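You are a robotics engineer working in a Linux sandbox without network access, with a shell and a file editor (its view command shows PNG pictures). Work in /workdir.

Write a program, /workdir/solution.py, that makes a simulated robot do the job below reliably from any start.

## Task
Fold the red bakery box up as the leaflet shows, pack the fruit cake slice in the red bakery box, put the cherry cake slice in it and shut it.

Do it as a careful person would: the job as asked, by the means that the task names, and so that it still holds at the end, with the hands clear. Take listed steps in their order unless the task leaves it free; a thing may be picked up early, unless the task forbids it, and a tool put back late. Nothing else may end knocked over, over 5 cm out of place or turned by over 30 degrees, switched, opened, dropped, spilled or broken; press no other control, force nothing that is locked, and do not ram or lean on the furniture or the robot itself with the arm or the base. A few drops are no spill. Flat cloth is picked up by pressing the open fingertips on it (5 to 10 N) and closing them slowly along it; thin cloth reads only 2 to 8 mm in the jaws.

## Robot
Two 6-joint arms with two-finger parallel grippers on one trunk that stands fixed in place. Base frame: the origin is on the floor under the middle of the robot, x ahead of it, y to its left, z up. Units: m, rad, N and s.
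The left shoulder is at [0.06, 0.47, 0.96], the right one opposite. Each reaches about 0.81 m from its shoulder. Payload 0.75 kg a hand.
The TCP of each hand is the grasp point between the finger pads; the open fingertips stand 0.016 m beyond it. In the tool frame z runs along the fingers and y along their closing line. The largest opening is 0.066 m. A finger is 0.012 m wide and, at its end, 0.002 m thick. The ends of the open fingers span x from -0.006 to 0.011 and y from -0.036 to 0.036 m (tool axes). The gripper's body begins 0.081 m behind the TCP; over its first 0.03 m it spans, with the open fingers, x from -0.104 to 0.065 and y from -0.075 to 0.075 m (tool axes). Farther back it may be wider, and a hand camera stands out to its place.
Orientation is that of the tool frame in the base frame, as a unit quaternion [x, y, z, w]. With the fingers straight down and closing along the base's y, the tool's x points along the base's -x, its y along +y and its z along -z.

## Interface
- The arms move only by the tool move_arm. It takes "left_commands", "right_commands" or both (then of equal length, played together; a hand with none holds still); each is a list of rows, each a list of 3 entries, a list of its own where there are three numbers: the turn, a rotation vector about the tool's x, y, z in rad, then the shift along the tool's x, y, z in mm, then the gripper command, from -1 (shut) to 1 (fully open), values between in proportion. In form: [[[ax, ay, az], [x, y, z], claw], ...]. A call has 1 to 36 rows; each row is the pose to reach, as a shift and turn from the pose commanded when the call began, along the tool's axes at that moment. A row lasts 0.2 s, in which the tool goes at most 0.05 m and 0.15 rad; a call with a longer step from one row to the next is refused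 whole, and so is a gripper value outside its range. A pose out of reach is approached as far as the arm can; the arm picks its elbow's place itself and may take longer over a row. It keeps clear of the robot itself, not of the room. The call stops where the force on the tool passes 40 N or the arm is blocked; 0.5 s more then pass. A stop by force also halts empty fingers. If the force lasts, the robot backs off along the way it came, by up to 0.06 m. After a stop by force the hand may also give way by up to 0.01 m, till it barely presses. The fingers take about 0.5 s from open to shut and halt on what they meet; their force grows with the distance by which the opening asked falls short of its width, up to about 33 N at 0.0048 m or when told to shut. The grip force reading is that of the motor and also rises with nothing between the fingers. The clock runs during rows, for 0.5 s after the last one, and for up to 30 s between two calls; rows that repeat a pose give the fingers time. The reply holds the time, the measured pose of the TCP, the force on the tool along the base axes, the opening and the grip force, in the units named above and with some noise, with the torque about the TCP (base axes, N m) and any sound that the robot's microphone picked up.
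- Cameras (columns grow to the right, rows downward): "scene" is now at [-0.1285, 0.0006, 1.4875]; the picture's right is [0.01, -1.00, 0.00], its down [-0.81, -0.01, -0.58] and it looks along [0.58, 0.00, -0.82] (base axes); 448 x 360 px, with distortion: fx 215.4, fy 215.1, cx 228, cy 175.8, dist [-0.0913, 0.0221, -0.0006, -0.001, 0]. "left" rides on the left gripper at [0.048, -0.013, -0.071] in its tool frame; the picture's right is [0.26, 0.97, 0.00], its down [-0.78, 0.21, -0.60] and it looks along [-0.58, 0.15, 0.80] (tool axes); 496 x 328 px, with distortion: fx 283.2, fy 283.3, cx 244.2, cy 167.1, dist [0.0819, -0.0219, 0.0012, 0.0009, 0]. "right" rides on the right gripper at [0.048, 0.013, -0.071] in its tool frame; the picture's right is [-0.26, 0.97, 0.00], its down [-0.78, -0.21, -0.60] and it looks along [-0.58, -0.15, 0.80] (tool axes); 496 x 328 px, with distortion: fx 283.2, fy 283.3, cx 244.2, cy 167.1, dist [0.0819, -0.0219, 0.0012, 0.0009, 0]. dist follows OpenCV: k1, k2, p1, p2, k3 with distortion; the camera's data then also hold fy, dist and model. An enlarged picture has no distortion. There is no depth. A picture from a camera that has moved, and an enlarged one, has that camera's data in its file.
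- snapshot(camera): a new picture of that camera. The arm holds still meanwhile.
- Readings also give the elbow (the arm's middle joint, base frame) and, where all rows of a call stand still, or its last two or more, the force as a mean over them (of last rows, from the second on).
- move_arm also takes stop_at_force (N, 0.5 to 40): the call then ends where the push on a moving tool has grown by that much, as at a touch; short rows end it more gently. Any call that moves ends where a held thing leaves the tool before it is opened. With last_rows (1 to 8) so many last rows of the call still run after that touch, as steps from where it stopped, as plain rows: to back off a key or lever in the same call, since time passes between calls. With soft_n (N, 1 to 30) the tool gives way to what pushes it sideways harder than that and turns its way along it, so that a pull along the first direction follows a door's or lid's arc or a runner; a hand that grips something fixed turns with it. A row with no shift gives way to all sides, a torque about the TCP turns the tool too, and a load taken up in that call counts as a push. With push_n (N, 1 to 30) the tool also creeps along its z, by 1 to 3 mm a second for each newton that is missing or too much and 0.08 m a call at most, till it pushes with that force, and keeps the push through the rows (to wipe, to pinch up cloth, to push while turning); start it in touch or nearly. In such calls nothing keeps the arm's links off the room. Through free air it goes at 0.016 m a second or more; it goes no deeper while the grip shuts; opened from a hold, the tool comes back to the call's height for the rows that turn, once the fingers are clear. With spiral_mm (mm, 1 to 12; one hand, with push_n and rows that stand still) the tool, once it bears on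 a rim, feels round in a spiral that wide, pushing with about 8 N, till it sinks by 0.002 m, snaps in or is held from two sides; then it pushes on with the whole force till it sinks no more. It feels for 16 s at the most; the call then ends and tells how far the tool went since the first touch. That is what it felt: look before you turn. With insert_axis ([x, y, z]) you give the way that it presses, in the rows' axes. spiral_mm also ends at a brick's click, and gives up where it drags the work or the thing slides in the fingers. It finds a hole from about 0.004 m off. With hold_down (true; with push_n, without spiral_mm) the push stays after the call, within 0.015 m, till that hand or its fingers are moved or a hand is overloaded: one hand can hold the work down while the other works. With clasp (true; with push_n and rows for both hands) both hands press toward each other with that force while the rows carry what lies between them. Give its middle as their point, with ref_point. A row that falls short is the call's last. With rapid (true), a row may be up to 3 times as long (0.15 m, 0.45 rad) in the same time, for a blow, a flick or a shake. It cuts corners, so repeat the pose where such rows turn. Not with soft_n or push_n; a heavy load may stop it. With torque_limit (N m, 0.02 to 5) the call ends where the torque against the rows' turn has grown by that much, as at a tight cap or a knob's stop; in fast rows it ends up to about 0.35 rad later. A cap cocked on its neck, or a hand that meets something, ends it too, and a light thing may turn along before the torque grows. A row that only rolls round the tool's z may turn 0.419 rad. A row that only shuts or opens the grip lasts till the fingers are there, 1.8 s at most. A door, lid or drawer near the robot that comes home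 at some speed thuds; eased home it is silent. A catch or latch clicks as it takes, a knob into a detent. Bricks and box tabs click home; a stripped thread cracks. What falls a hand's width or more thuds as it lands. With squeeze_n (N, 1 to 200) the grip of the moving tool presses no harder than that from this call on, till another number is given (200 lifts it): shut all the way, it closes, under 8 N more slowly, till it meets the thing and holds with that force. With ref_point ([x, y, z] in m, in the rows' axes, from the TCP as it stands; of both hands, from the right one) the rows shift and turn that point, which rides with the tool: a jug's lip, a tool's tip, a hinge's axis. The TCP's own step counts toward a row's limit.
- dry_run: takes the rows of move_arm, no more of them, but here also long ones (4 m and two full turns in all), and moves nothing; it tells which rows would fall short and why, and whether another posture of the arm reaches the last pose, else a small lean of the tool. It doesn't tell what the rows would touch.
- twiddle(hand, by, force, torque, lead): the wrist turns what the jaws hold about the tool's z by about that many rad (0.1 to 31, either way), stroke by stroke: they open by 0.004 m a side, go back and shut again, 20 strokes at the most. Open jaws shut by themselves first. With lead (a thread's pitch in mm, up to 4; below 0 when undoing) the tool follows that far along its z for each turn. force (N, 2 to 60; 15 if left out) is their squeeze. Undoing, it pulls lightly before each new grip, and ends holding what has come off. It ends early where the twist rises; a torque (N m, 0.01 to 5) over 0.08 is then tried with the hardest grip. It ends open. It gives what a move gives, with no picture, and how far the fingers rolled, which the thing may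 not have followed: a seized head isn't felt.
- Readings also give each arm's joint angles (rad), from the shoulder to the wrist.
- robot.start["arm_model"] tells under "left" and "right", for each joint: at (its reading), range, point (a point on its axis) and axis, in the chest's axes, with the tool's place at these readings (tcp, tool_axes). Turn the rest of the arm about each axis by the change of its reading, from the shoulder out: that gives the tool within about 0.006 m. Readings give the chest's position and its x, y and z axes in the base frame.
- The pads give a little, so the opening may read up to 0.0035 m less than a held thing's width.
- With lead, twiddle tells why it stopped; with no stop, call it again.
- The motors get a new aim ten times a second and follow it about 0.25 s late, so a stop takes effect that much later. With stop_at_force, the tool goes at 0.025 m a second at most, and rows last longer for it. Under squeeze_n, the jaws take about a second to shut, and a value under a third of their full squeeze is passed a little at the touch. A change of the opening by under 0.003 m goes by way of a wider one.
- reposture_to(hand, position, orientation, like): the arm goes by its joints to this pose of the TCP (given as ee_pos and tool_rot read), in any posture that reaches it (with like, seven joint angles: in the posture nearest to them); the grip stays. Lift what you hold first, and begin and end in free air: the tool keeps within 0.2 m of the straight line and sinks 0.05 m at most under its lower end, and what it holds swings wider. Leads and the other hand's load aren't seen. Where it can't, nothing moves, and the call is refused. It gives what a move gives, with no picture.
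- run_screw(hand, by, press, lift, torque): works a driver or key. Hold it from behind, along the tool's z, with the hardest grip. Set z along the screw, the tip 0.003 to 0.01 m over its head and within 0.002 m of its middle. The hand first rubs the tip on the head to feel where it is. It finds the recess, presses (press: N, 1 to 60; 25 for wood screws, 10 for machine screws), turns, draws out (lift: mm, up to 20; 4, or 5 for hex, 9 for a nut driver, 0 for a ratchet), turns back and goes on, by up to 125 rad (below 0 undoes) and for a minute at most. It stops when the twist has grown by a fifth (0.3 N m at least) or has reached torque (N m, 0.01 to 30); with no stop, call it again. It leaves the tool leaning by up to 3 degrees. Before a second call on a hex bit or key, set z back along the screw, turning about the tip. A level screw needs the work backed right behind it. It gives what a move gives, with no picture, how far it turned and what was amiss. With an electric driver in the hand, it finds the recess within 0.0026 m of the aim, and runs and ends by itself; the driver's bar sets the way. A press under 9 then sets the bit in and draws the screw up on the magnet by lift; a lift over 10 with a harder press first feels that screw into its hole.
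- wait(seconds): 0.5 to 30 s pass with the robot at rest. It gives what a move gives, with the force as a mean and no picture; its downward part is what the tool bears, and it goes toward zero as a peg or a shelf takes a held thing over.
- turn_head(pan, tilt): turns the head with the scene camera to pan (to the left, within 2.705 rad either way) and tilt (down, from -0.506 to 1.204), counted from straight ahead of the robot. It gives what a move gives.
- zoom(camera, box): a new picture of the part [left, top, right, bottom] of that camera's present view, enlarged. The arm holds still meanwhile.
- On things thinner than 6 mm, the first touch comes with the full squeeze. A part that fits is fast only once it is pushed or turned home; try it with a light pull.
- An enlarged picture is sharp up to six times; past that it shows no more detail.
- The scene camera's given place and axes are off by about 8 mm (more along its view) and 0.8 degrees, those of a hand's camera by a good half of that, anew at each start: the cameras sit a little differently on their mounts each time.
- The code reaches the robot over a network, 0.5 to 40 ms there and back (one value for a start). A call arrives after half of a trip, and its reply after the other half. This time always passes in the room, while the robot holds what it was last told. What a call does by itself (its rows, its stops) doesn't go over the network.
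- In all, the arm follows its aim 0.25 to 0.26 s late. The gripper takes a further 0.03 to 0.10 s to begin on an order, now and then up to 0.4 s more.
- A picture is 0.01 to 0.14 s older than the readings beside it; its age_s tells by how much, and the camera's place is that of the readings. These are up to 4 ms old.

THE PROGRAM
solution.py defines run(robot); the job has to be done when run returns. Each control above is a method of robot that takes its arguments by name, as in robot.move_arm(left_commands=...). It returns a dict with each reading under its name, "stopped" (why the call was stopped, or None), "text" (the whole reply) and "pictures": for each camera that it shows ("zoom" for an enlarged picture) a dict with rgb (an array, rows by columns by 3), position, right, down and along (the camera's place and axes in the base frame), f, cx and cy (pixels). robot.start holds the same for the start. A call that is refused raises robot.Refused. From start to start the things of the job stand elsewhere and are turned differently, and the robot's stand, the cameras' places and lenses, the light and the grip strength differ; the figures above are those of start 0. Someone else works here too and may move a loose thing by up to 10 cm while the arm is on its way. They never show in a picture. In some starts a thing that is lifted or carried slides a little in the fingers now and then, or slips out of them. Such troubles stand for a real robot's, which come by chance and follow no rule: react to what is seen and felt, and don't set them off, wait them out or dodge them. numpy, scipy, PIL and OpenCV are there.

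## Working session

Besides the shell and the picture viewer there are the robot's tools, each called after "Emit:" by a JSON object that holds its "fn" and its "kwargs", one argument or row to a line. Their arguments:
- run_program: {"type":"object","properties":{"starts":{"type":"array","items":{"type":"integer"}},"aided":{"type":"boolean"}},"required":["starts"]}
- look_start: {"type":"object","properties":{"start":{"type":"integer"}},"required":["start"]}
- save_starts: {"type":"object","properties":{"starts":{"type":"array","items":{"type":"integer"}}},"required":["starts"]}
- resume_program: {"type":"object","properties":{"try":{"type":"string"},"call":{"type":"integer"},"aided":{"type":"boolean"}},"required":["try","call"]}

Start 0 reads:
time_s: 0.0
left_ee_pos: [0.3156, 0.1606, 1.0385]
left_tool_rot: [0.001, 1.0, 0.004, -0.004]
left_ft_force: [0.3, 0.4, -0.7]
left_torque: [0.05, 0.04, -0.02]
left_grip_width: 0.0661
left_grip_force: 0.0
left_joint angles: [0.88, 0.15, 0.0, 1.452, 0.002, 1.55, 0.876]
left_elbow: [0.1245, 0.3905, 1.2505]
right_ee_pos: [0.3546, -0.6795, 0.9697]
right_tool_rot: [0.0, 1.0, 0.01, -0.017]
right_ft_force: [-0.4, 0.3, -0.6]
right_torque: [-0.04, -0.06, 0.0]
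right_grip_width: 0.0662
right_grip_force: 0.1
right_joint angles: [-0.616, 0.073, 0.0, 1.785, -0.003, 1.321, -0.616]
right_elbow: [0.1277, -0.5179, 1.2591]
chest position: [0.0, 0.0, 0.9599]
chest axes: [[1.0, 0.0, 0.0], [0.0, 1.0, 0.0], [0.0, 0.0, 1.0]]
head pan, tilt: [0.009, 0.953]
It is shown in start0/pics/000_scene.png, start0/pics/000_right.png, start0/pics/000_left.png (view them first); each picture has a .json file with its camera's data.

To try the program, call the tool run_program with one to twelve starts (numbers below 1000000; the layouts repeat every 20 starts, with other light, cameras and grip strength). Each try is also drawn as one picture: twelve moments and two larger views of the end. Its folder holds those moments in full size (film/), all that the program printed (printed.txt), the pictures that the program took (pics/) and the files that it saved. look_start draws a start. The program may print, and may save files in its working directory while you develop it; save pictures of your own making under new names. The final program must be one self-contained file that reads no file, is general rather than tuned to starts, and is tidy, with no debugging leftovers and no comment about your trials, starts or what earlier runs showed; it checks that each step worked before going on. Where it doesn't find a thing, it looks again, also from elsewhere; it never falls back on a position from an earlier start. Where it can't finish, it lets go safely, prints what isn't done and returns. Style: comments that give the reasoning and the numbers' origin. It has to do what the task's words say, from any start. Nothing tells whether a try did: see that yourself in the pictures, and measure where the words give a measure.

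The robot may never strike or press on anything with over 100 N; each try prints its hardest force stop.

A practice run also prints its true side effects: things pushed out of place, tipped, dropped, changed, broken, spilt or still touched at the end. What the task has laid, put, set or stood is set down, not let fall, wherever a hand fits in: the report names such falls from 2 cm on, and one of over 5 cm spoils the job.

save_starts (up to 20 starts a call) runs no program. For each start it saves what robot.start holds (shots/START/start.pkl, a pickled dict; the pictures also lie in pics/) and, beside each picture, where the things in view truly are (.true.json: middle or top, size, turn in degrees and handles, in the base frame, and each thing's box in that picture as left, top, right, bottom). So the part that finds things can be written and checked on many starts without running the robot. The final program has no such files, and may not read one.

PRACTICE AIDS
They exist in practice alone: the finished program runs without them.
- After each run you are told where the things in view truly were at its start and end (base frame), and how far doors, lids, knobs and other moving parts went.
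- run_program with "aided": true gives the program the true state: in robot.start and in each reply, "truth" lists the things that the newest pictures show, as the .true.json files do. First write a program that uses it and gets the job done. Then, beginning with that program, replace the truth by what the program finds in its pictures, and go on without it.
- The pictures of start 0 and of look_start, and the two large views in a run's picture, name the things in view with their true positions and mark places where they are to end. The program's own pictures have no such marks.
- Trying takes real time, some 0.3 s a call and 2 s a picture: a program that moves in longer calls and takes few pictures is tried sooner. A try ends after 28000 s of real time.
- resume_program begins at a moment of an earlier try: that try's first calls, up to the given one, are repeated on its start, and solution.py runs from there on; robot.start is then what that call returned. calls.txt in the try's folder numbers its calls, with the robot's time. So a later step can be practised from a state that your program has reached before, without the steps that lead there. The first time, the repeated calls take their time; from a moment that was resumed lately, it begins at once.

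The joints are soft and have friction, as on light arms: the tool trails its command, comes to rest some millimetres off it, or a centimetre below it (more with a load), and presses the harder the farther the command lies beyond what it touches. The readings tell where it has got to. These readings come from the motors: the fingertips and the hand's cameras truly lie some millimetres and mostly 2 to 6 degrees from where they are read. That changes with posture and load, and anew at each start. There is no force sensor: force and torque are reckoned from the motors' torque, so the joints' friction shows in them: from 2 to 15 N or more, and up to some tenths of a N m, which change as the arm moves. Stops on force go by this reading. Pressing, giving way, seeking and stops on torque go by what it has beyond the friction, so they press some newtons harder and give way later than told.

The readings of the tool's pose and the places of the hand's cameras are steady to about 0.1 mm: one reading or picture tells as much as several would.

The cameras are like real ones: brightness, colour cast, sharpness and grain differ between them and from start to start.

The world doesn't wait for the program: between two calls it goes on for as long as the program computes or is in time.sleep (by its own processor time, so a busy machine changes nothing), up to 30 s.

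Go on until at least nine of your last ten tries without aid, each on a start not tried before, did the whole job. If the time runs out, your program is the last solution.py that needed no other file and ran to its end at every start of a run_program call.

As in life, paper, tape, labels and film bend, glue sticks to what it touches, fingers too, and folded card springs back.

```bash
cd /workdir; ls -laR . | head -50; for f in start0/pics/*.json; do echo $f; cat $f; echo; done; nproc; free -g
```

```text
.:
total 16
drwxr-xr-x  4 agent agent 4096 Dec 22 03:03 .
drwxr-xr-x 22 root  root  4096 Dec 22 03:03 ..
drwxr-xr-x  2 agent agent 4096 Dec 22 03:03 pics
drwxr-xr-x  3 agent agent 4096 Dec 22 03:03 start0

./pics:
total 8
drwxr-xr-x 2 agent agent 4096 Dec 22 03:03 .
drwxr-xr-x 4 agent agent 4096 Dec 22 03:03 ..

./start0:
total 12
drwxr-xr-x 3 agent agent 4096 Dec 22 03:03 .
drwxr-xr-x 4 agent agent 4096 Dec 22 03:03 ..
drwxr-xr-x 2 agent agent 4096 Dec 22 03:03 pics

./start0/pics:
total 628
drwxr-xr-x 2 agent agent   4096 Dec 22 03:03 .
drwxr-xr-x 3 agent agent   4096 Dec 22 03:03 ..
-rw-r--r-- 1 agent agent    272 Jan  1  1970 000_left.json
-rw-r--r-- 1 agent agent 211967 Jan  1  1970 000_left.png
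-rw-r--r-- 1 agent agent    278 Jan  1  1970 000_right.json
-rw-r--r-- 1 agent agent 194557 Jan  1  1970 000_right.png
-rw-r--r-- 1 agent agent    273 Jan  1  1970 000_scene.json
-rw-r--r-- 1 agent agent 211039 Jan  1  1970 000_scene.png
start0/pics/000_left.json
{"position": [0.268, 0.1473, 1.1103], "right": [-0.2529, 0.9675, 0.0069], "down": [0.7809, 0.2, 0.5918], "along": [0.5711, 0.1551, -0.8061], "f": 283.2, "cx": 244.2, "cy": 167.1, "fy": 283.3, "dist": [0.0819, -0.0219, 0.0012, 0.0009, 0], "model": "radial", "age_s": 0.036}
start0/pics/000_right.json
{"position": [0.3096, -0.6678, 1.0432], "right": [0.2577, 0.9662, 0.0095], "down": [0.7943, -0.2175, 0.5672], "along": [0.5501, -0.1387, -0.8235], "f": 283.2, "cx": 244.2, "cy": 167.1, "fy": 283.3, "dist": [0.0819, -0.0219, 0.0012, 0.0009, 0], "model": "radial", "age_s": 0.032}
start0/pics/000_scene.json
{"position": [-0.1285, 0.0006, 1.4875], "right": [0.008, -1.0, 0.0], "down": [-0.815, -0.0065, -0.5794], "along": [0.5793, 0.0046, -0.8151], "f": 215.4, "cx": 228.0, "cy": 175.8, "fy": 215.1, "dist": [-0.0913, 0.0221, -0.0006, -0.001, 0], "model": "radial", "age_s": 0.027}
2
               total        used        free      shared  buff/cache   available
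Mem:               3           0           3           0           0           3
Swap:              0           0           0
```

View /workdir/start0/pics/000_scene.png

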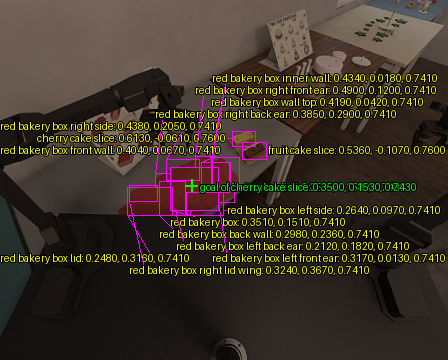

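View /workdir/start0/pics/000_left.png

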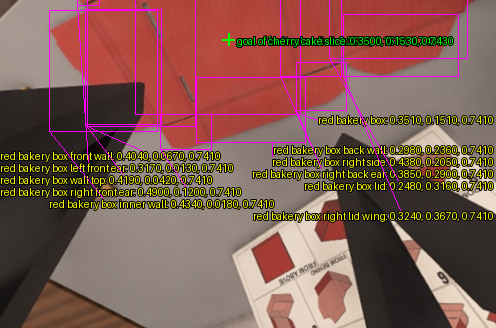

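View /workdir/start0/pics/000_right.png

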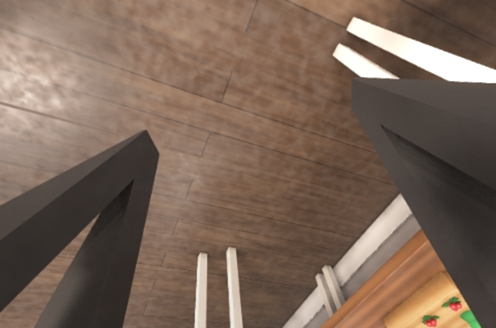

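Emit:
{"fn": "save_starts", "kwargs": {
  "starts": [0,1,2,3,4,5,6,7,8,9,10,11,12,13,14,15,16,17,18,19]
}}

```text
shots/0: start.pkl, pics/000_scene.true.json, pics/000_right.true.json, pics/000_left.true.json
shots/1: start.pkl, pics/000_scene.true.json, pics/000_right.true.json, pics/000_left.true.json
shots/2: start.pkl, pics/000_scene.true.json, pics/000_right.true.json, pics/000_left.true.json
shots/3: start.pkl, pics/000_scene.true.json, pics/000_right.true.json, pics/000_left.true.json
shots/4: start.pkl, pics/000_scene.true.json, pics/000_right.true.json, pics/000_left.true.json
shots/5: start.pkl, pics/000_scene.true.json, pics/000_right.true.json, pics/000_left.true.json
shots/6: start.pkl, pics/000_scene.true.json, pics/000_right.true.json, pics/000_left.true.json
shots/7: start.pkl, pics/000_scene.true.json, pics/000_right.true.json, pics/000_left.true.json
shots/8: start.pkl, pics/000_scene.true.json, pics/000_right.true.json, pics/000_left.true.json
shots/9: start.pkl, pics/000_scene.true.json, pics/000_right.true.json, pics/000_left.true.json
shots/10: start.pkl, pics/000_scene.true.json, pics/000_right.true.json, pics/000_left.true.json
shots/11: start.pkl, pics/000_scene.true.json, pics/000_right.true.json, pics/000_left.true.json
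shots/12: start.pkl, pics/000_scene.true.json, pics/000_right.true.json, pics/000_left.true.json
shots/13: start.pkl, pics/000_scene.true.json, pics/000_right.true.json, pics/000_left.true.json
shots/14: start.pkl, pics/000_scene.true.json, pics/000_right.true.json, pics/000_left.true.json
shots/15: start.pkl, pics/000_scene.true.json, pics/000_right.true.json, pics/000_left.true.json
shots/16: start.pkl, pics/000_scene.true.json, pics/000_right.true.json, pics/000_left.true.json
shots/17: start.pkl, pics/000_scene.true.json, pics/000_right.true.json, pics/000_left.true.json
shots/18: start.pkl, pics/000_scene.true.json, pics/000_right.true.json, pics/000_left.true.json
shots/19: start.pkl, pics/000_scene.true.json, pics/000_right.true.json, pics/000_left.true.json
```

Emit:
{"fn": "look_start", "kwargs": {
  "start": 1
}}

```text
time_s: 0.0
left_ee_pos: [0.3997, 0.2885, 1.0182]
left_tool_rot: [0.001, 1.0, 0.003, -0.004]
left_ft_force: [0.3, 1.4, 0.0]
left_torque: [0.0, 0.06, 0.04]
left_grip_width: 0.0664
left_grip_force: 0.0
left_joint angles: [0.492, 0.099, 0.0, 1.587, -0.002, 1.466, 0.489]
left_elbow: [0.1398, 0.4272, 1.2552]
right_ee_pos: [0.3836, -0.631, 0.9596]
right_tool_rot: [0.001, 1.0, 0.009, -0.017]
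right_ft_force: [-0.2, 0.6, -0.7]
right_torque: [-0.01, -0.08, -0.01]
right_grip_width: 0.066
right_grip_force: 0.0
right_joint angles: [-0.461, 0.084, 0.0, 1.808, 0.0, 1.288, -0.461]
right_elbow: [0.1342, -0.5074, 1.2571]
chest position: [-0.0002, 0.0001, 0.9601]
chest axes: [[1.0, 0.0, 0.0], [0.0, 1.0, 0.0], [0.0, 0.0, 1.0]]
head pan, tilt: [0.349, 1.065]
pictures: runs/002_start1/pics/000_scene.png, runs/002_start1/pics/000_right.png, runs/002_start1/pics/000_left.png
```

```bash
cd /workdir; cat shots/0/pics/000_scene.true.json; echo; ls shots/0/pics; python3 -c "
import pickle
s=pickle.load(open('shots/0/start.pkl','rb'))
for k,v in s.items():
    if k!='pictures': print(k, v)
print(s['pictures']['scene'].keys())
"; python3 --version; pip list 2>/dev/null
```

```text
{"time_s": 0.0, "things": [{"name": "red bakery box", "centre": [0.351, 0.151, 0.741], "size": [0.153, 0.148, 0.003], "yaw": 32.0, "tilt": 0, "foot_top_z": [0.74, 0.743], "box": [170, 167, 218, 210]}, {"name": "fruit cake slice", "centre": [0.536, -0.107, 0.76], "size": [0.1, 0.048, 0.02], "yaw": -56.0, "tilt": 0, "foot_top_z": [0.75, 0.77], "box": [242, 142, 266, 159]}, {"name": "red bakery box inside", "top": [0.35, 0.153, 0.743], "size": [0.126, 0.111], "yaw": 32.0}, {"name": "cherry cake slice", "centre": [0.613, -0.061, 0.76], "size": [0.1, 0.048, 0.02], "yaw": -63.0, "tilt": 0, "foot_top_z": [0.75, 0.77], "box": [232, 131, 255, 146]}, {"name": "red bakery box back wall", "centre": [0.298, 0.236, 0.741], "moves": "turns", "axis": [0.85, 0.53, 0.0], "pivot": [0.312, 0.214, 0.741], "now": -0.0, "shut_open": [90.0, 0.0], "box": [159, 181, 185, 215]}, {"name": "red bakery box left side", "centre": [0.264, 0.097, 0.741], "moves": "turns", "axis": [-0.53, 0.85, 0.0], "pivot": [0.286, 0.111, 0.741], "now":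 -0.0, "shut_open": [90.0, 0.0], "box": [186, 192, 223, 215]}, {"name": "red bakery box left back ear", "centre": [0.212, 0.182, 0.741], "handles": [[0.209, 0.206, 0.741]], "moves": "turns", "axis": [0.85, 0.53, 0.0], "pivot": [0.226, 0.157, 0.741], "now": 0.0, "shut_open": [90.0, 0.0], "box": [176, 210, 190, 215]}, {"name": "red bakery box front wall", "centre": [0.404, 0.067, 0.741], "moves": "turns", "axis": [-0.85, -0.53, 0.0], "pivot": [0.39, 0.089, 0.741], "now": -0.0, "shut_open": [90.0, 0.0], "box": [201, 162, 229, 192]}, {"name": "red bakery box right side", "centre": [0.438, 0.205, 0.741], "moves": "turns", "axis": [0.53, -0.85, 0.0], "pivot": [0.416, 0.192, 0.741], "now": -0.0, "shut_open": [90.0, 0.0], "box": [166, 159, 199, 180]}, {"name": "red bakery box right back ear", "centre": [0.385, 0.29, 0.741], "handles": [[0.37, 0.306, 0.741]], "moves": "turns", "axis": [0.85, 0.53, 0.0], "pivot": [0.401, 0.266, 0.741], "now": 0.0, "shut_open": [90.0, 0.0], "box": [155, 173, 170, 187]}, {"name": "red bakery box left front ear", "centre": [0.317, 0.013, 0.741], "handles": [[0.338, -0.001, 0.741]], "moves": "turns", "axis": [-0.85, -0.53, 0.0], "pivot": [0.301, 0.037, 0.741], "now": -0.0, "shut_open": [90.0, 0.0], "box": [218, 186, 234, 202]}, {"name": "red bakery box wall top", "centre": [0.419, 0.042, 0.741], "moves": "turns", "axis": [-0.85, -0.53, 0.0], "pivot": [0.417, 0.045, 0.741], "now": -0.0, "shut_open": [90.0, 0.0], "box": [211, 162, 230, 186]}, {"name": "red bakery box lid", "centre": [0.248, 0.316, 0.741], "moves": "turns", "axis": [0.85, 0.53, 0.0], "pivot": [0.285, 0.258, 0.741], "now": 0.0, "shut_open": [90.0, 0.0], "box": [127, 187, 172, 215]}, {"name": "red bakery box right front ear", "centre": [0.49, 0.12, 0.741], "handles": [[0.499, 0.099, 0.741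]], "moves": "turns", "axis": [-0.85, -0.53, 0.0], "pivot": [0.476, 0.146, 0.741], "now": -0.0, "shut_open": [90.0, 0.0], "box": [195, 156, 211, 167]}, {"name": "red bakery box inner wall", "centre": [0.434, 0.018, 0.741], "handles": [[0.443, 0.003, 0.741]], "moves": "turns", "axis": [-0.85, -0.53, 0.0], "pivot": [0.421, 0.039, 0.741], "now": 0.0, "shut_open": [90.0, 0.0], "box": [212, 157, 239, 185]}, {"name": "red bakery box right lid wing", "centre": [0.324, 0.367, 0.741], "handles": [[0.331, 0.386, 0.741]], "moves": "turns", "axis": [0.53, -0.85, 0.0], "pivot": [0.31, 0.355, 0.741], "now": 0.0, "shut_open": [90.0, 0.0], "box": [129, 185, 157, 201]}]}
000_left.json
000_left.png
000_left.true.json
000_right.json
000_right.png
000_right.true.json
000_scene.json
000_scene.png
000_scene.true.json
stopped None
text time_s: 0.0
left_ee_pos: [0.3156, 0.1606, 1.0385]
left_tool_rot: [0.001, 1.0, 0.004, -0.004]
left_ft_force: [0.3, 0.4, -0.7]
left_torque: [0.05, 0.04, -0.02]
left_grip_width: 0.0661
left_grip_force: 0.0
left_joint angles: [0.88, 0.15, 0.0, 1.452, 0.002, 1.55, 0.876]
left_elbow: [0.1245, 0.3905, 1.2505]
right_ee_pos: [0.3546, -0.6795, 0.9697]
right_tool_rot: [0.0, 1.0, 0.01, -0.017]
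right_ft_force: [-0.4, 0.3, -0.6]
right_torque: [-0.04, -0.06, 0.0]
right_grip_width: 0.0662
right_grip_force: 0.1
right_joint angles: [-0.616, 0.073, 0.0, 1.785, -0.003, 1.321, -0.616]
right_elbow: [0.1277, -0.5179, 1.2591]
chest position: [0.0, 0.0, 0.9599]
chest axes: [[1.0, 0.0, 0.0], [0.0, 1.0, 0.0], [0.0, 0.0, 1.0]]
head pan, tilt: [0.009, 0.953]
time_s 0.0
left_ee_pos [0.3156, 0.1606, 1.0385]
left_tool_rot [0.001, 1.0, 0.004, -0.004]
left_ft_force [0.3, 0.4, -0.7]
left_torque [0.05, 0.04, -0.02]
left_grip_width 0.0661
left_grip_force 0.0
left_joint angles [0.88, 0.15, 0.0, 1.452, 0.002, 1.55, 0.876]
left_elbow [0.1245, 0.3905, 1.2505]
right_ee_pos [0.3546, -0.6795, 0.9697]
right_tool_rot [0.0, 1.0, 0.01, -0.017]
right_ft_force [-0.4, 0.3, -0.6]
right_torque [-0.04, -0.06, 0.0]
right_grip_width 0.0662
right_grip_force 0.1
right_joint angles [-0.616, 0.073, 0.0, 1.785, -0.003, 1.321, -0.616]
right_elbow [0.1277, -0.5179, 1.2591]
chest position [0.0, 0.0, 0.9599]
chest axes [[1.0, 0.0, 0.0], [0.0, 1.0, 0.0], [0.0, 0.0, 1.0]]
head pan, tilt [0.009, 0.953]
arm_model {'left': {'at': [0.87965, 0.1494, 0.0, 1.45281, 0.00227, 1.54985, 0.87685], 'range': [[-3.05433, 3.05433], [-1.81514, 1.22173], [0.0, 0.0], [0.03491, 3.10669], [-3.05433, 3.05433], [-1.8326, 2.19911], [-3.05433, 3.05433]], 'point': [[0.06, 0.47, -0.048], [0.06, 0.47, 0.0], [0.06, 0.47, 0.0], [0.126, 0.3902, 0.2878], [0.2534, 0.2362, 0.2815], [0.3171, 0.1592, 0.2784], [0.3163, 0.1599, 0.1737]], 'axis': [[0.0, 0.0, -1.0], [0.7705, 0.6375, 0.0], [0.0, 0.0, 0.0], [0.7705, 0.6375, 0.0], [-0.6371, 0.7701, 0.0314], [0.7704, 0.6375, -0.0022], [0.0083, -0.0066, 0.9999]], 'slides': [False, False, False, False, False, False, False], 'tcp': [0.3156, 0.1605, 0.0787], 'tool_axes': [[-1.0, 0.002, 0.0075], [0.002, 1.0, 0.0066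], [-0.0075, 0.0066, -1.0]]}, 'right': {'at': [-0.6168, 0.074, 0.0, 1.78547, -0.00279, 1.32087, -0.61628], 'range': [[-3.05433, 3.05433], [-1.81514, 1.22173], [0.0, 0.0], [0.03491, 3.10669], [-3.05433, 3.05433], [-1.8326, 2.19911], [-3.05433, 3.05433]], 'point': [[0.06, -0.47, -0.0481], [0.06, -0.47, 0.0], [0.06, -0.47, 0.0], [0.1265, -0.5172, 0.2948], [0.2829, -0.6281, 0.2379], [0.3611, -0.6835, 0.2094], [0.3577, -0.6814, 0.1047]], 'axis': [[0.0, 0.0, 1.0], [0.5784, 0.8157, 0.0], [0.0, 0.0, 0.0], [0.5784, 0.8157, 0.0], [0.782, -0.5545, -0.2846], [0.5778, 0.8162, -0.0026], [-0.0332, 0.0202, -0.9992]], 'slides': [False, False, False, False, False, False, False], 'tcp': [0.3546, -0.6795, 0.0098], 'tool_axes': [[-0.9995, 0.0003, 0.0324], [0.0009, 0.9998, 0.0202], [-0.0324, 0.0202, -0.9993]]}}
dict_keys(['position', 'right', 'down', 'along', 'f', 'cx', 'cy', 'fy', 'dist', 'model', 'age_s', 'rgb'])
Python 3.13.15
```

```bash
cd /workdir; python3 -c "
from PIL import Image
ims=[Image.open(f'shots/{i}/pics/000_scene.png') for i in range(20)]
for k in range(2):
    W=Image.new('RGB',(448*4,360*3))
    for i,im in enumerate(ims[k*10:k*10+10]): W.paste(im,((i%4)*448,(i//4)*360))
    W.save(f'pics/m{k}.png')
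"
```

```text
(no output)
```

View /workdir/pics/m0.png

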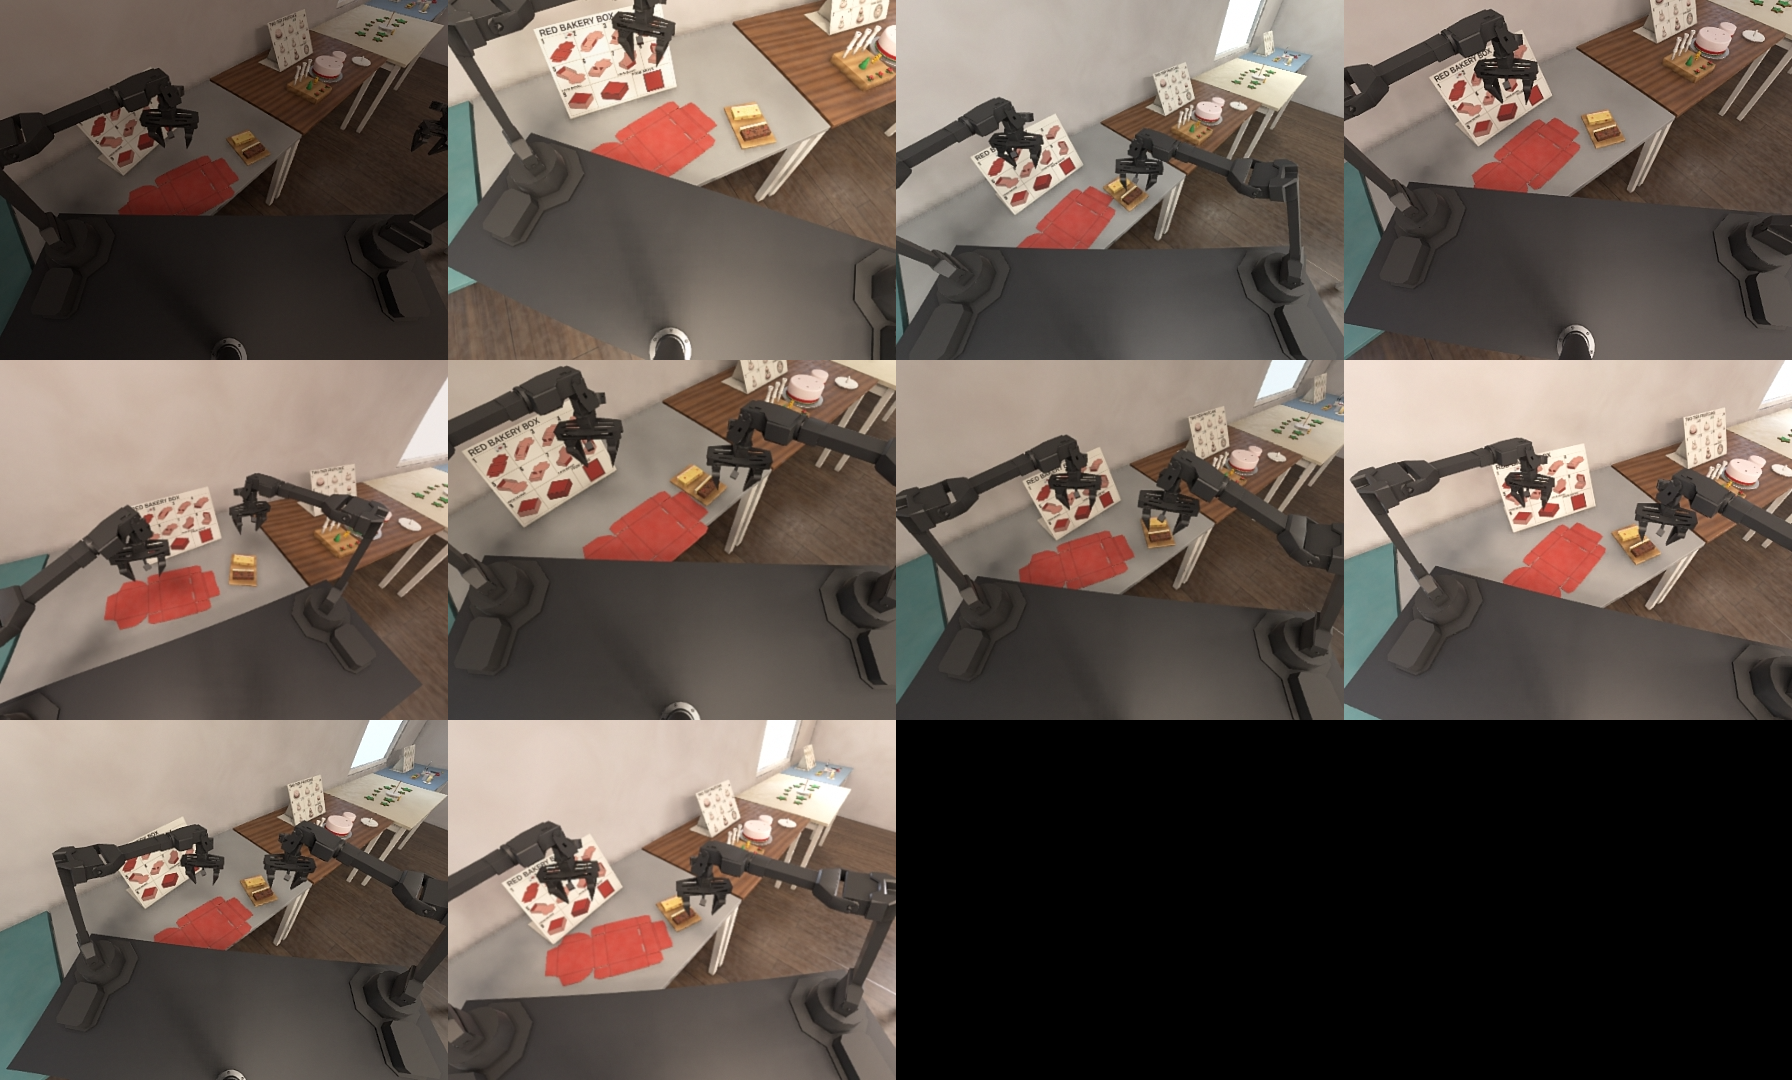

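View /workdir/pics/m1.png

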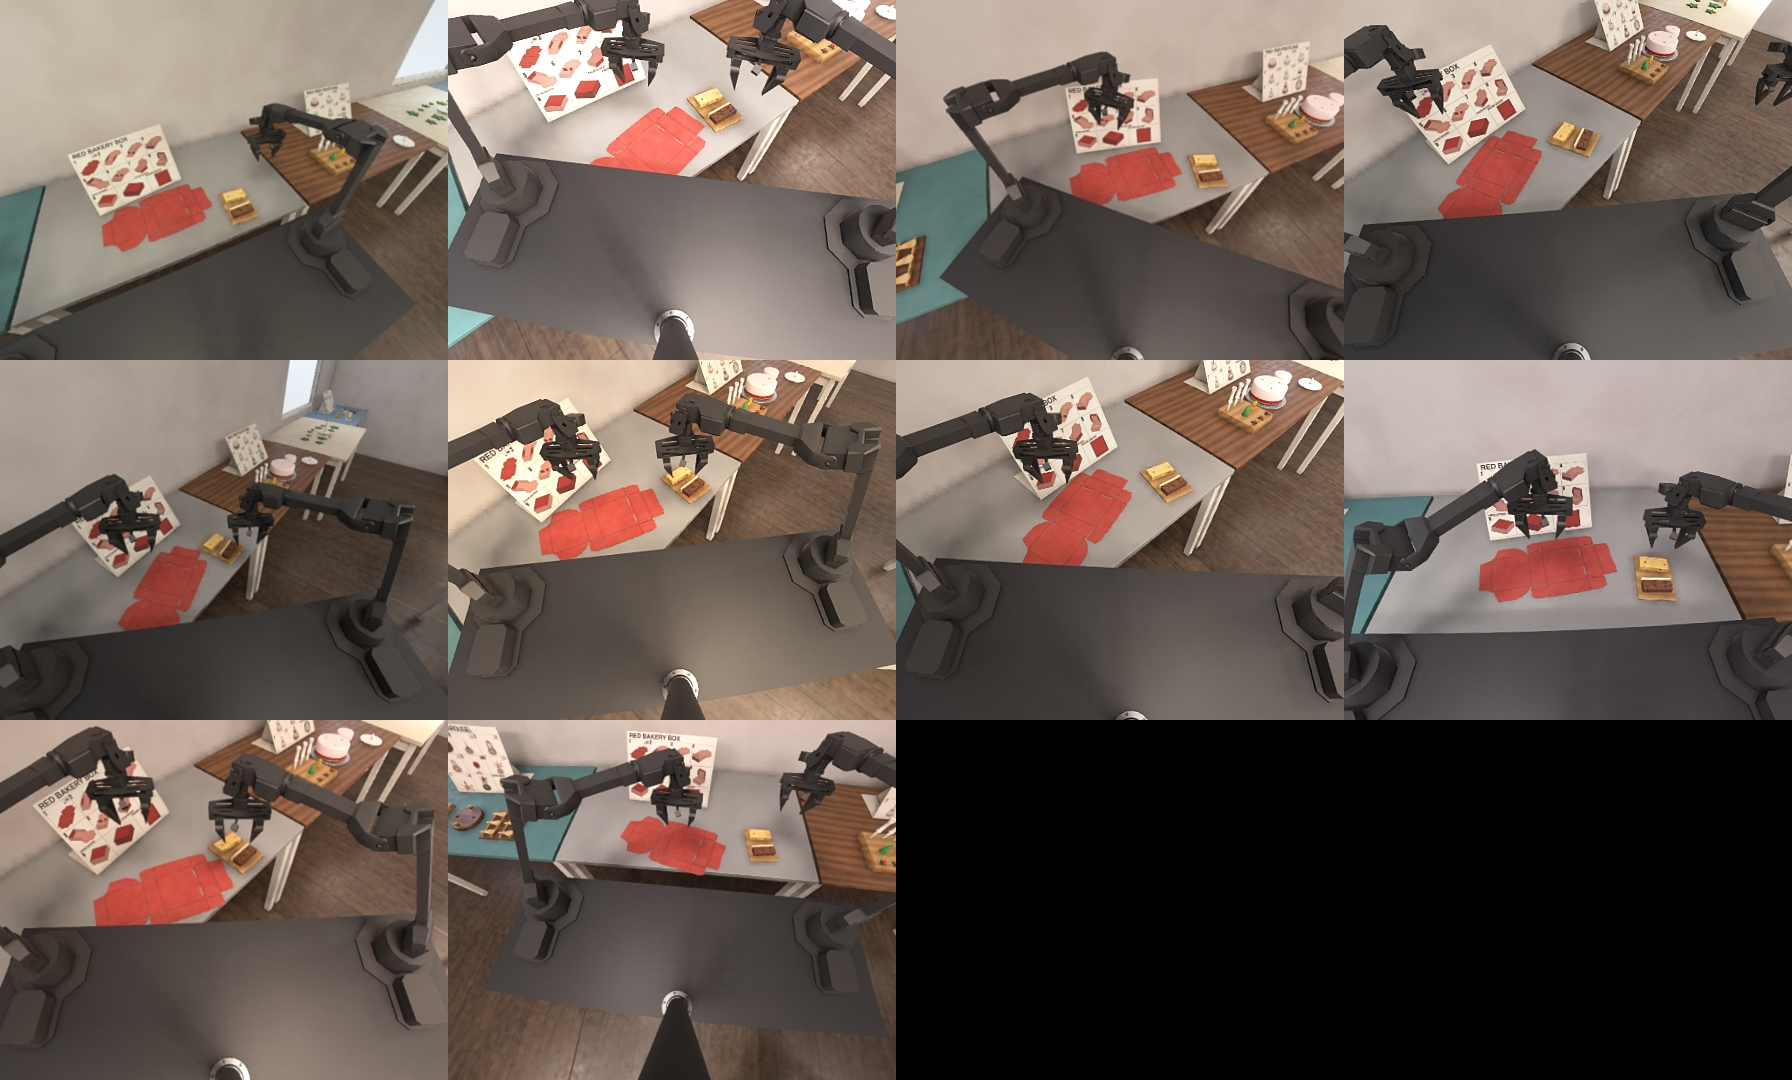

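```bash
cd /workdir; cat > solution.py <<'E'
def run(robot):
    r=robot.zoom(camera='scene',box=[60,115,190,220])
    r=robot.zoom(camera='scene',box=[65,135,135,190])
    r=robot.zoom(camera='scene',box=[110,120,180,175])
    r=robot.zoom(camera='scene',box=[80,165,150,220])
    r=robot.zoom(camera='scene',box=[120,150,190,205])
    r=robot.zoom(camera='scene',box=[95,170,225,265])
    r=robot.zoom(camera='scene',box=[205,175,275,230])
    print(r['pictures']['zoom']['rgb'].shape, {k:v for k,v in r['pictures']['zoom'].items() if k!='rgb'})
    print(r['text'])
    print(r.keys())
    print(r['truth'])
E
python3 - <<'E'
import json,numpy as np
for i in range(20):
    t=json.load(open(f'/workdir/shots/{i}/pics/000_scene.true.json'))['things']
    d={x['name']:x for x in t}
    def g(n):
        x=d.get(n)
        return (x['centre'],x.get('size'),x.get('yaw')) if x else None
    print(i,g('red bakery box'),g('fruit cake slice'),g('cherry cake slice'),d.get('red bakery box inside',{}).get('size'), [n for n in d if not n.startswith('red') and 'slice' not in n])
E
```

```text
0 ([0.351, 0.151, 0.741], [0.153, 0.148, 0.003], 32.0) ([0.536, -0.107, 0.76], [0.1, 0.048, 0.02], -56.0) ([0.613, -0.061, 0.76], [0.1, 0.048, 0.02], -63.0) [0.126, 0.111] []
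1 ([0.359, 0.229, 0.741], [0.153, 0.148, 0.003], 59.0) ([0.481, -0.058, 0.76], [0.1, 0.048, 0.02], -54.0) ([0.556, -0.009, 0.76], [0.1, 0.048, 0.02], -61.0) [0.126, 0.111] []
2 ([0.352, 0.206, 0.741], [0.153, 0.148, 0.003], 58.0) ([0.472, -0.037, 0.76], [0.1, 0.048, 0.02], -44.0) ([0.538, 0.025, 0.76], [0.1, 0.048, 0.02], -51.0) [0.126, 0.111] ['serving board']
3 ([0.408, 0.216, 0.741], [0.153, 0.148, 0.003], 56.0) ([0.512, -0.055, 0.76], [0.1, 0.048, 0.02], -64.0) ([0.595, -0.02, 0.76], [0.1, 0.048, 0.02], -71.0) [0.126, 0.111] []
4 ([0.422, -0.005, 0.741], [0.153, 0.148, 0.003], -5.0) ([0.386, -0.314, 0.76], [0.1, 0.048, 0.02], -114.0) ([0.466, -0.356, 0.76], [0.1, 0.048, 0.02], -121.0) [0.126, 0.111] ['serving board']
5 ([0.349, 0.092, 0.741], [0.153, 0.148, 0.003], 44.0) ([0.532, -0.085, 0.76], [0.1, 0.048, 0.02], -38.0) ([0.591, -0.017, 0.76], [0.1, 0.048, 0.02], -45.0) [0.126, 0.111] ['serving board']
6 ([0.375, 0.222, 0.741], [0.153, 0.148, 0.003], 29.0) ([0.521, -0.076, 0.76], [0.1, 0.048, 0.02], -72.0) ([0.608, -0.053, 0.76], [0.1, 0.048, 0.02], -79.0) [0.126, 0.111] []
7 ([0.406, 0.188, 0.741], [0.153, 0.148, 0.003], 68.0) ([0.507, -0.116, 0.76], [0.1, 0.048, 0.02], -47.0) ([0.576, -0.059, 0.76], [0.1, 0.048, 0.02], -54.0) [0.126, 0.111] []
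8 ([0.335, 0.139, 0.741], [0.153, 0.148, 0.003], 45.0) ([0.535, -0.081, 0.76], [0.1, 0.048, 0.02], -59.0) ([0.615, -0.039, 0.76], [0.1, 0.048, 0.02], -66.0) [0.126, 0.111] ['serving board']
9 ([0.418, 0.147, 0.741], [0.153, 0.148, 0.003], 13.0) ([0.531, -0.103, 0.76], [0.1, 0.048, 0.02], -60.0) ([0.611, -0.062, 0.76], [0.1, 0.048, 0.02], -67.0) [0.126, 0.111] ['serving board']
10 ([0.508, -0.03, 0.741], [0.153, 0.148, 0.003], 3.0) ([0.354, -0.32, 0.76], [0.1, 0.048, 0.02], -90.0) ([0.444, -0.325, 0.76], [0.1, 0.048, 0.02], -97.0) [0.126, 0.111] ['serving board', 'carousel vane', 'vane rest']
11 ([0.326, 0.133, 0.741], [0.153, 0.148, 0.003], 55.0) ([0.49, -0.087, 0.76], [0.1, 0.048, 0.02], -48.0) ([0.56, -0.03, 0.76], [0.1, 0.048, 0.02], -55.0) [0.126, 0.111] ['serving board']
12 ([0.441, 0.203, 0.741], [0.153, 0.148, 0.003], 39.0) ([0.522, -0.102, 0.76], [0.1, 0.048, 0.02], -60.0) ([0.602, -0.061, 0.76], [0.1, 0.048, 0.02], -67.0) [0.126, 0.111] []
13 ([0.422, 0.218, 0.741], [0.153, 0.148, 0.003], 63.0) ([0.517, -0.119, 0.76], [0.1, 0.048, 0.02], -27.0) ([0.562, -0.042, 0.76], [0.1, 0.048, 0.02], -34.0) [0.126, 0.111] []
14 ([0.427, 0.15, 0.741], [0.153, 0.148, 0.003], 67.0) ([0.538, -0.122, 0.76], [0.1, 0.048, 0.02], -38.0) ([0.597, -0.054, 0.76], [0.1, 0.048, 0.02], -45.0) [0.126, 0.111] ['serving board']
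15 ([0.395, 0.181, 0.741], [0.153, 0.148, 0.003], 17.0) ([0.488, -0.145, 0.76], [0.1, 0.048, 0.02], -52.0) ([0.562, -0.093, 0.76], [0.1, 0.048, 0.02], -59.0) [0.126, 0.111] ['serving board']
16 ([0.475, 0.191, 0.741], [0.153, 0.148, 0.003], 64.0) ([0.572, -0.128, 0.76], [0.1, 0.048, 0.02], -53.0) ([0.647, -0.078, 0.76], [0.1, 0.048, 0.02], -60.0) [0.126, 0.111] []
17 ([0.473, -0.006, 0.741], [0.153, 0.148, 0.003], 9.0) ([0.355, -0.317, 0.76], [0.1, 0.048, 0.02], -94.0) ([0.444, -0.328, 0.76], [0.1, 0.048, 0.02], -101.0) [0.126, 0.111] ['serving board']
18 ([0.366, 0.154, 0.741], [0.153, 0.148, 0.003], 19.0) ([0.493, -0.087, 0.76], [0.1, 0.048, 0.02], -44.0) ([0.559, -0.026, 0.76], [0.1, 0.048, 0.02], -51.0) [0.126, 0.111] ['serving board']
19 ([0.437, 0.033, 0.741], [0.153, 0.148, 0.003], -15.0) ([0.436, -0.326, 0.76], [0.1, 0.048, 0.02], -80.0) ([0.526, -0.316, 0.76], [0.1, 0.048, 0.02], -87.0) [0.126, 0.111] ['serving board']
```

Emit:
{"fn": "run_program", "kwargs": {
  "starts": [10],
  "aided": true
}}

```text
start 10: the program ran to its end; ended at 0 s after 7 calls; force stops 0; side effects: none; picture: runs/003_start10/film.png
truly, at the start (base frame, m): red bakery box middle [0.508, -0.03, 0.741], turned 3.0 degrees; fruit cake slice middle [0.354, -0.32, 0.76], turned -90.0 degrees; red bakery box inside top [0.508, -0.028, 0.743], turned 3.0 degrees; cherry cake slice middle [0.444, -0.325, 0.76], turned -97.0 degrees; serving board middle [0.399, -0.323, 0.745], turned -93.0 degrees; carousel vane middle [0.452, 0.889, 0.762], turned -87.0 degrees; red bakery box inner wall middle [0.515, -0.187, 0.741], turned to 0.0 degrees (shut 90.0, open 0.0); vane rest middle [0.45, 0.94, 0.75], turned -90.0 degrees; red bakery box wall top middle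 [0.513, -0.158, 0.741], turned to -0.0 degrees (shut 90.0, open 0.0); red bakery box left front ear middle [0.41, -0.134, 0.741], turned to -0.0 degrees (shut 90.0, open 0.0); red bakery box lid flap middle [0.495, 0.254, 0.741], turned to 0.0 degrees (shut 90.0, open 0.0); red bakery box front wall middle [0.512, -0.129, 0.741], turned to -0.0 degrees (shut 90.0, open 0.0)
truly, at the end (base frame, m): red bakery box middle [0.508, -0.03, 0.741], turned 3.0 degrees; fruit cake slice middle [0.354, -0.32, 0.76], turned -90.0 degrees; red bakery box inside top [0.508, -0.028, 0.743], turned 3.0 degrees; cherry cake slice middle [0.444, -0.325, 0.76], turned -97.0 degrees; serving board middle [0.399, -0.323, 0.745], turned -93.0 degrees; carousel vane middle [0.452, 0.889, 0.762], turned -87.0 degrees; red bakery box inner wall middle [0.515, -0.187, 0.741], turned to 0.0 degrees (shut 90.0, open 0.0); vane rest middle [0.45, 0.94, 0.75], turned -90.0 degrees; red bakery box wall top middle [0.513, -0.158, 0.741], turned to -0.0 degrees (shut 90.0, open 0.0); red bakery box left front ear middle [0.41, -0.134, 0.741], turned to -0.0 degrees (shut 90.0, open 0.0); red bakery box lid flap middle [0.495, 0.254, 0.741], turned to 0.0 degrees (shut 90.0, open 0.0); red bakery box front wall middle [0.512, -0.129, 0.741], turned to -0.0 degrees (shut 90.0, open 0.0)
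truly, parts that move: red bakery box inner wall turns from 90 (shut) to 0 (open) degrees: 0 at the start, 0 to 0 on the way, 0 at the end; red bakery box wall top turns from 90 (shut) to 0 (open) degrees: -0 at the start, -0 to -0 on the way, -0 at the end; red bakery box left front ear turns from 90 (shut) to 0 (open) degrees: -0 at the start, -0 to -0 on the way, -0 at the end; red bakery box lid flap turns from 90 (shut) to 0 (open) degrees: 0 at the start, 0 to 0 on the way, 0 at the end; red bakery box front wall turns from 90 (shut) to 0 (open) degrees: -0 at the start, -0 to -0 on the way, -0 at the end
(358, 448, 3) {'position': array([-0.1251, -0.0366,  1.5032]), 'right': array([-0.4082, -0.9129,  0.    ]), 'down': array([-0.634 ,  0.2835, -0.7195]), 'along': array([ 0.6568, -0.2937, -0.6945]), 'f': 1305.6, 'cx': 146.3, 'cy': 7.6, 'age_s': 0.034}
6.33 times; it has an f, cx and cy of its own
dict_keys(['stopped', 'text', '6.33 times; it has an f, cx and cy of its own', 'truth', 'pictures'])
[{'name': 'red bakery box', 'centre': [0.508, -0.03, 0.741], 'size': [0.153, 0.148, 0.003], 'yaw': 3.0, 'tilt': 0, 'foot_top_z': [0.74, 0.743]}, {'name': 'fruit cake slice', 'centre': [0.354, -0.32, 0.76], 'size': [0.1, 0.048, 0.02], 'yaw': -90.0, 'tilt': 0, 'foot_top_z': [0.75, 0.77]}, {'name': 'red bakery box inside', 'top': [0.508, -0.028, 0.743], 'size': [0.126, 0.111], 'yaw': 3.0}, {'name': 'cherry cake slice', 'centre': [0.444, -0.325, 0.76], 'size': [0.1, 0.048, 0.02], 'yaw': -97.0, 'tilt': 0, 'foot_top_z': [0.75, 0.77]}, {'name': 'serving board', 'centre': [0.399, -0.323, 0.745], 'size': [0.13, 0.19, 0.01], 'yaw': -93.0, 'tilt': 0, 'foot_top_z': [0.74, 0.75]}, {'name': 'carousel vane', 'centre': [0.452, 0.889, 0.762], 'size': [0.083, 0.032, 0.004], 'yaw': -87.0, 'tilt':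 0, 'foot_top_z': [0.76, 0.764]}, {'name': 'red bakery box inner wall', 'centre': [0.515, -0.187, 0.741], 'handles': [[0.515, -0.204, 0.741]], 'moves': 'turns', 'axis': [-1.0, -0.04, 0.0], 'pivot': [0.513, -0.161, 0.741], 'now': 0.0, 'shut_open': [90.0, 0.0]}, {'name': 'vane rest', 'centre': [0.45, 0.94, 0.75], 'size': [0.22, 0.19, 0.02], 'yaw': -90.0, 'tilt': 0, 'foot_top_z': [0.74, 0.76]}, {'name': 'red bakery box wall top', 'centre': [0.513, -0.158, 0.741], 'moves': 'turns', 'axis': [-1.0, -0.04, 0.0], 'pivot': [0.513, -0.154, 0.741], 'now': -0.0, 'shut_open': [90.0, 0.0]}, {'name': 'red bakery box left front ear', 'centre': [0.41, -0.134, 0.741], 'handles': [[0.421, -0.156, 0.741]], 'moves': 'turns', 'axis': [-1.0, -0.04, 0.0], 'pivot': [0.408, -0.105, 0.741], 'now': -0.0, 'shut_open': [90.0, 0.0]}, {'name': 'red bakery box lid flap', 'centre': [0.495, 0.254, 0.741], 'handles': [[0.495, 0.268, 0.741]], 'moves': 'turns', 'axis': [1.0, 0.04, 0.0], 'pivot': [0.496, 0.233, 0.741], 'now': 0.0, 'shut_open': [90.0, 0.0]}, {'name': 'red bakery box front wall', 'centre': [0.512, -0.129, 0.741], 'moves': 'turns', 'axis': [-1.0, -0.04, 0.0], 'pivot': [0.511, -0.104, 0.741], 'now': -0.0, 'shut_open': [90.0, 0.0]}]
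```

```bash
cd /workdir; ls -R runs/003_start10; cat runs/003_start10/calls.txt; python3 -c "
from PIL import Image
import glob
fs=sorted(glob.glob('runs/003_start10/pics/*zoom*.png'))
ims=[Image.open(f) for f in fs]
W=Image.new('RGB',(896*2,720*2))
for i,im in enumerate(ims[1:5]): W.paste(im.resize((896,720),Image.LANCZOS),((i%2)*896,(i//2)*720))
W.save('pics/leaf.png')
W=Image.new('RGB',(896*2,720*2))
for i,im in enumerate([ims[0],ims[5],ims[6]]): W.paste(im.resize((896,720),Image.LANCZOS),((i%2)*896,(i//2)*720))
W.save('pics/leaf2.png')
"
```

```text
runs/003_start10:
calls.txt
film
film.png
pics
printed.txt
solution.py

runs/003_start10/film:
00_0s.png
01_0s.png
02_0s.png
03_0s.png
04_0s.png
05_0s.png
06_0s.png
07_0s.png
08_0s.png
09_0s.png
10_0s.png
11_0s.png

runs/003_start10/pics:
000_left.json
000_left.png
000_right.json
000_right.png
000_scene.json
000_scene.png
001_zoom.json
001_zoom.png
002_zoom.json
002_zoom.png
003_zoom.json
003_zoom.png
004_zoom.json
004_zoom.png
005_zoom.json
005_zoom.png
006_zoom.json
006_zoom.png
007_zoom.json
007_zoom.png
1 0.0 s zoom
2 0.0 s zoom
3 0.0 s zoom
4 0.1 s zoom
5 0.1 s zoom
6 0.1 s zoom
7 0.1 s zoom
```

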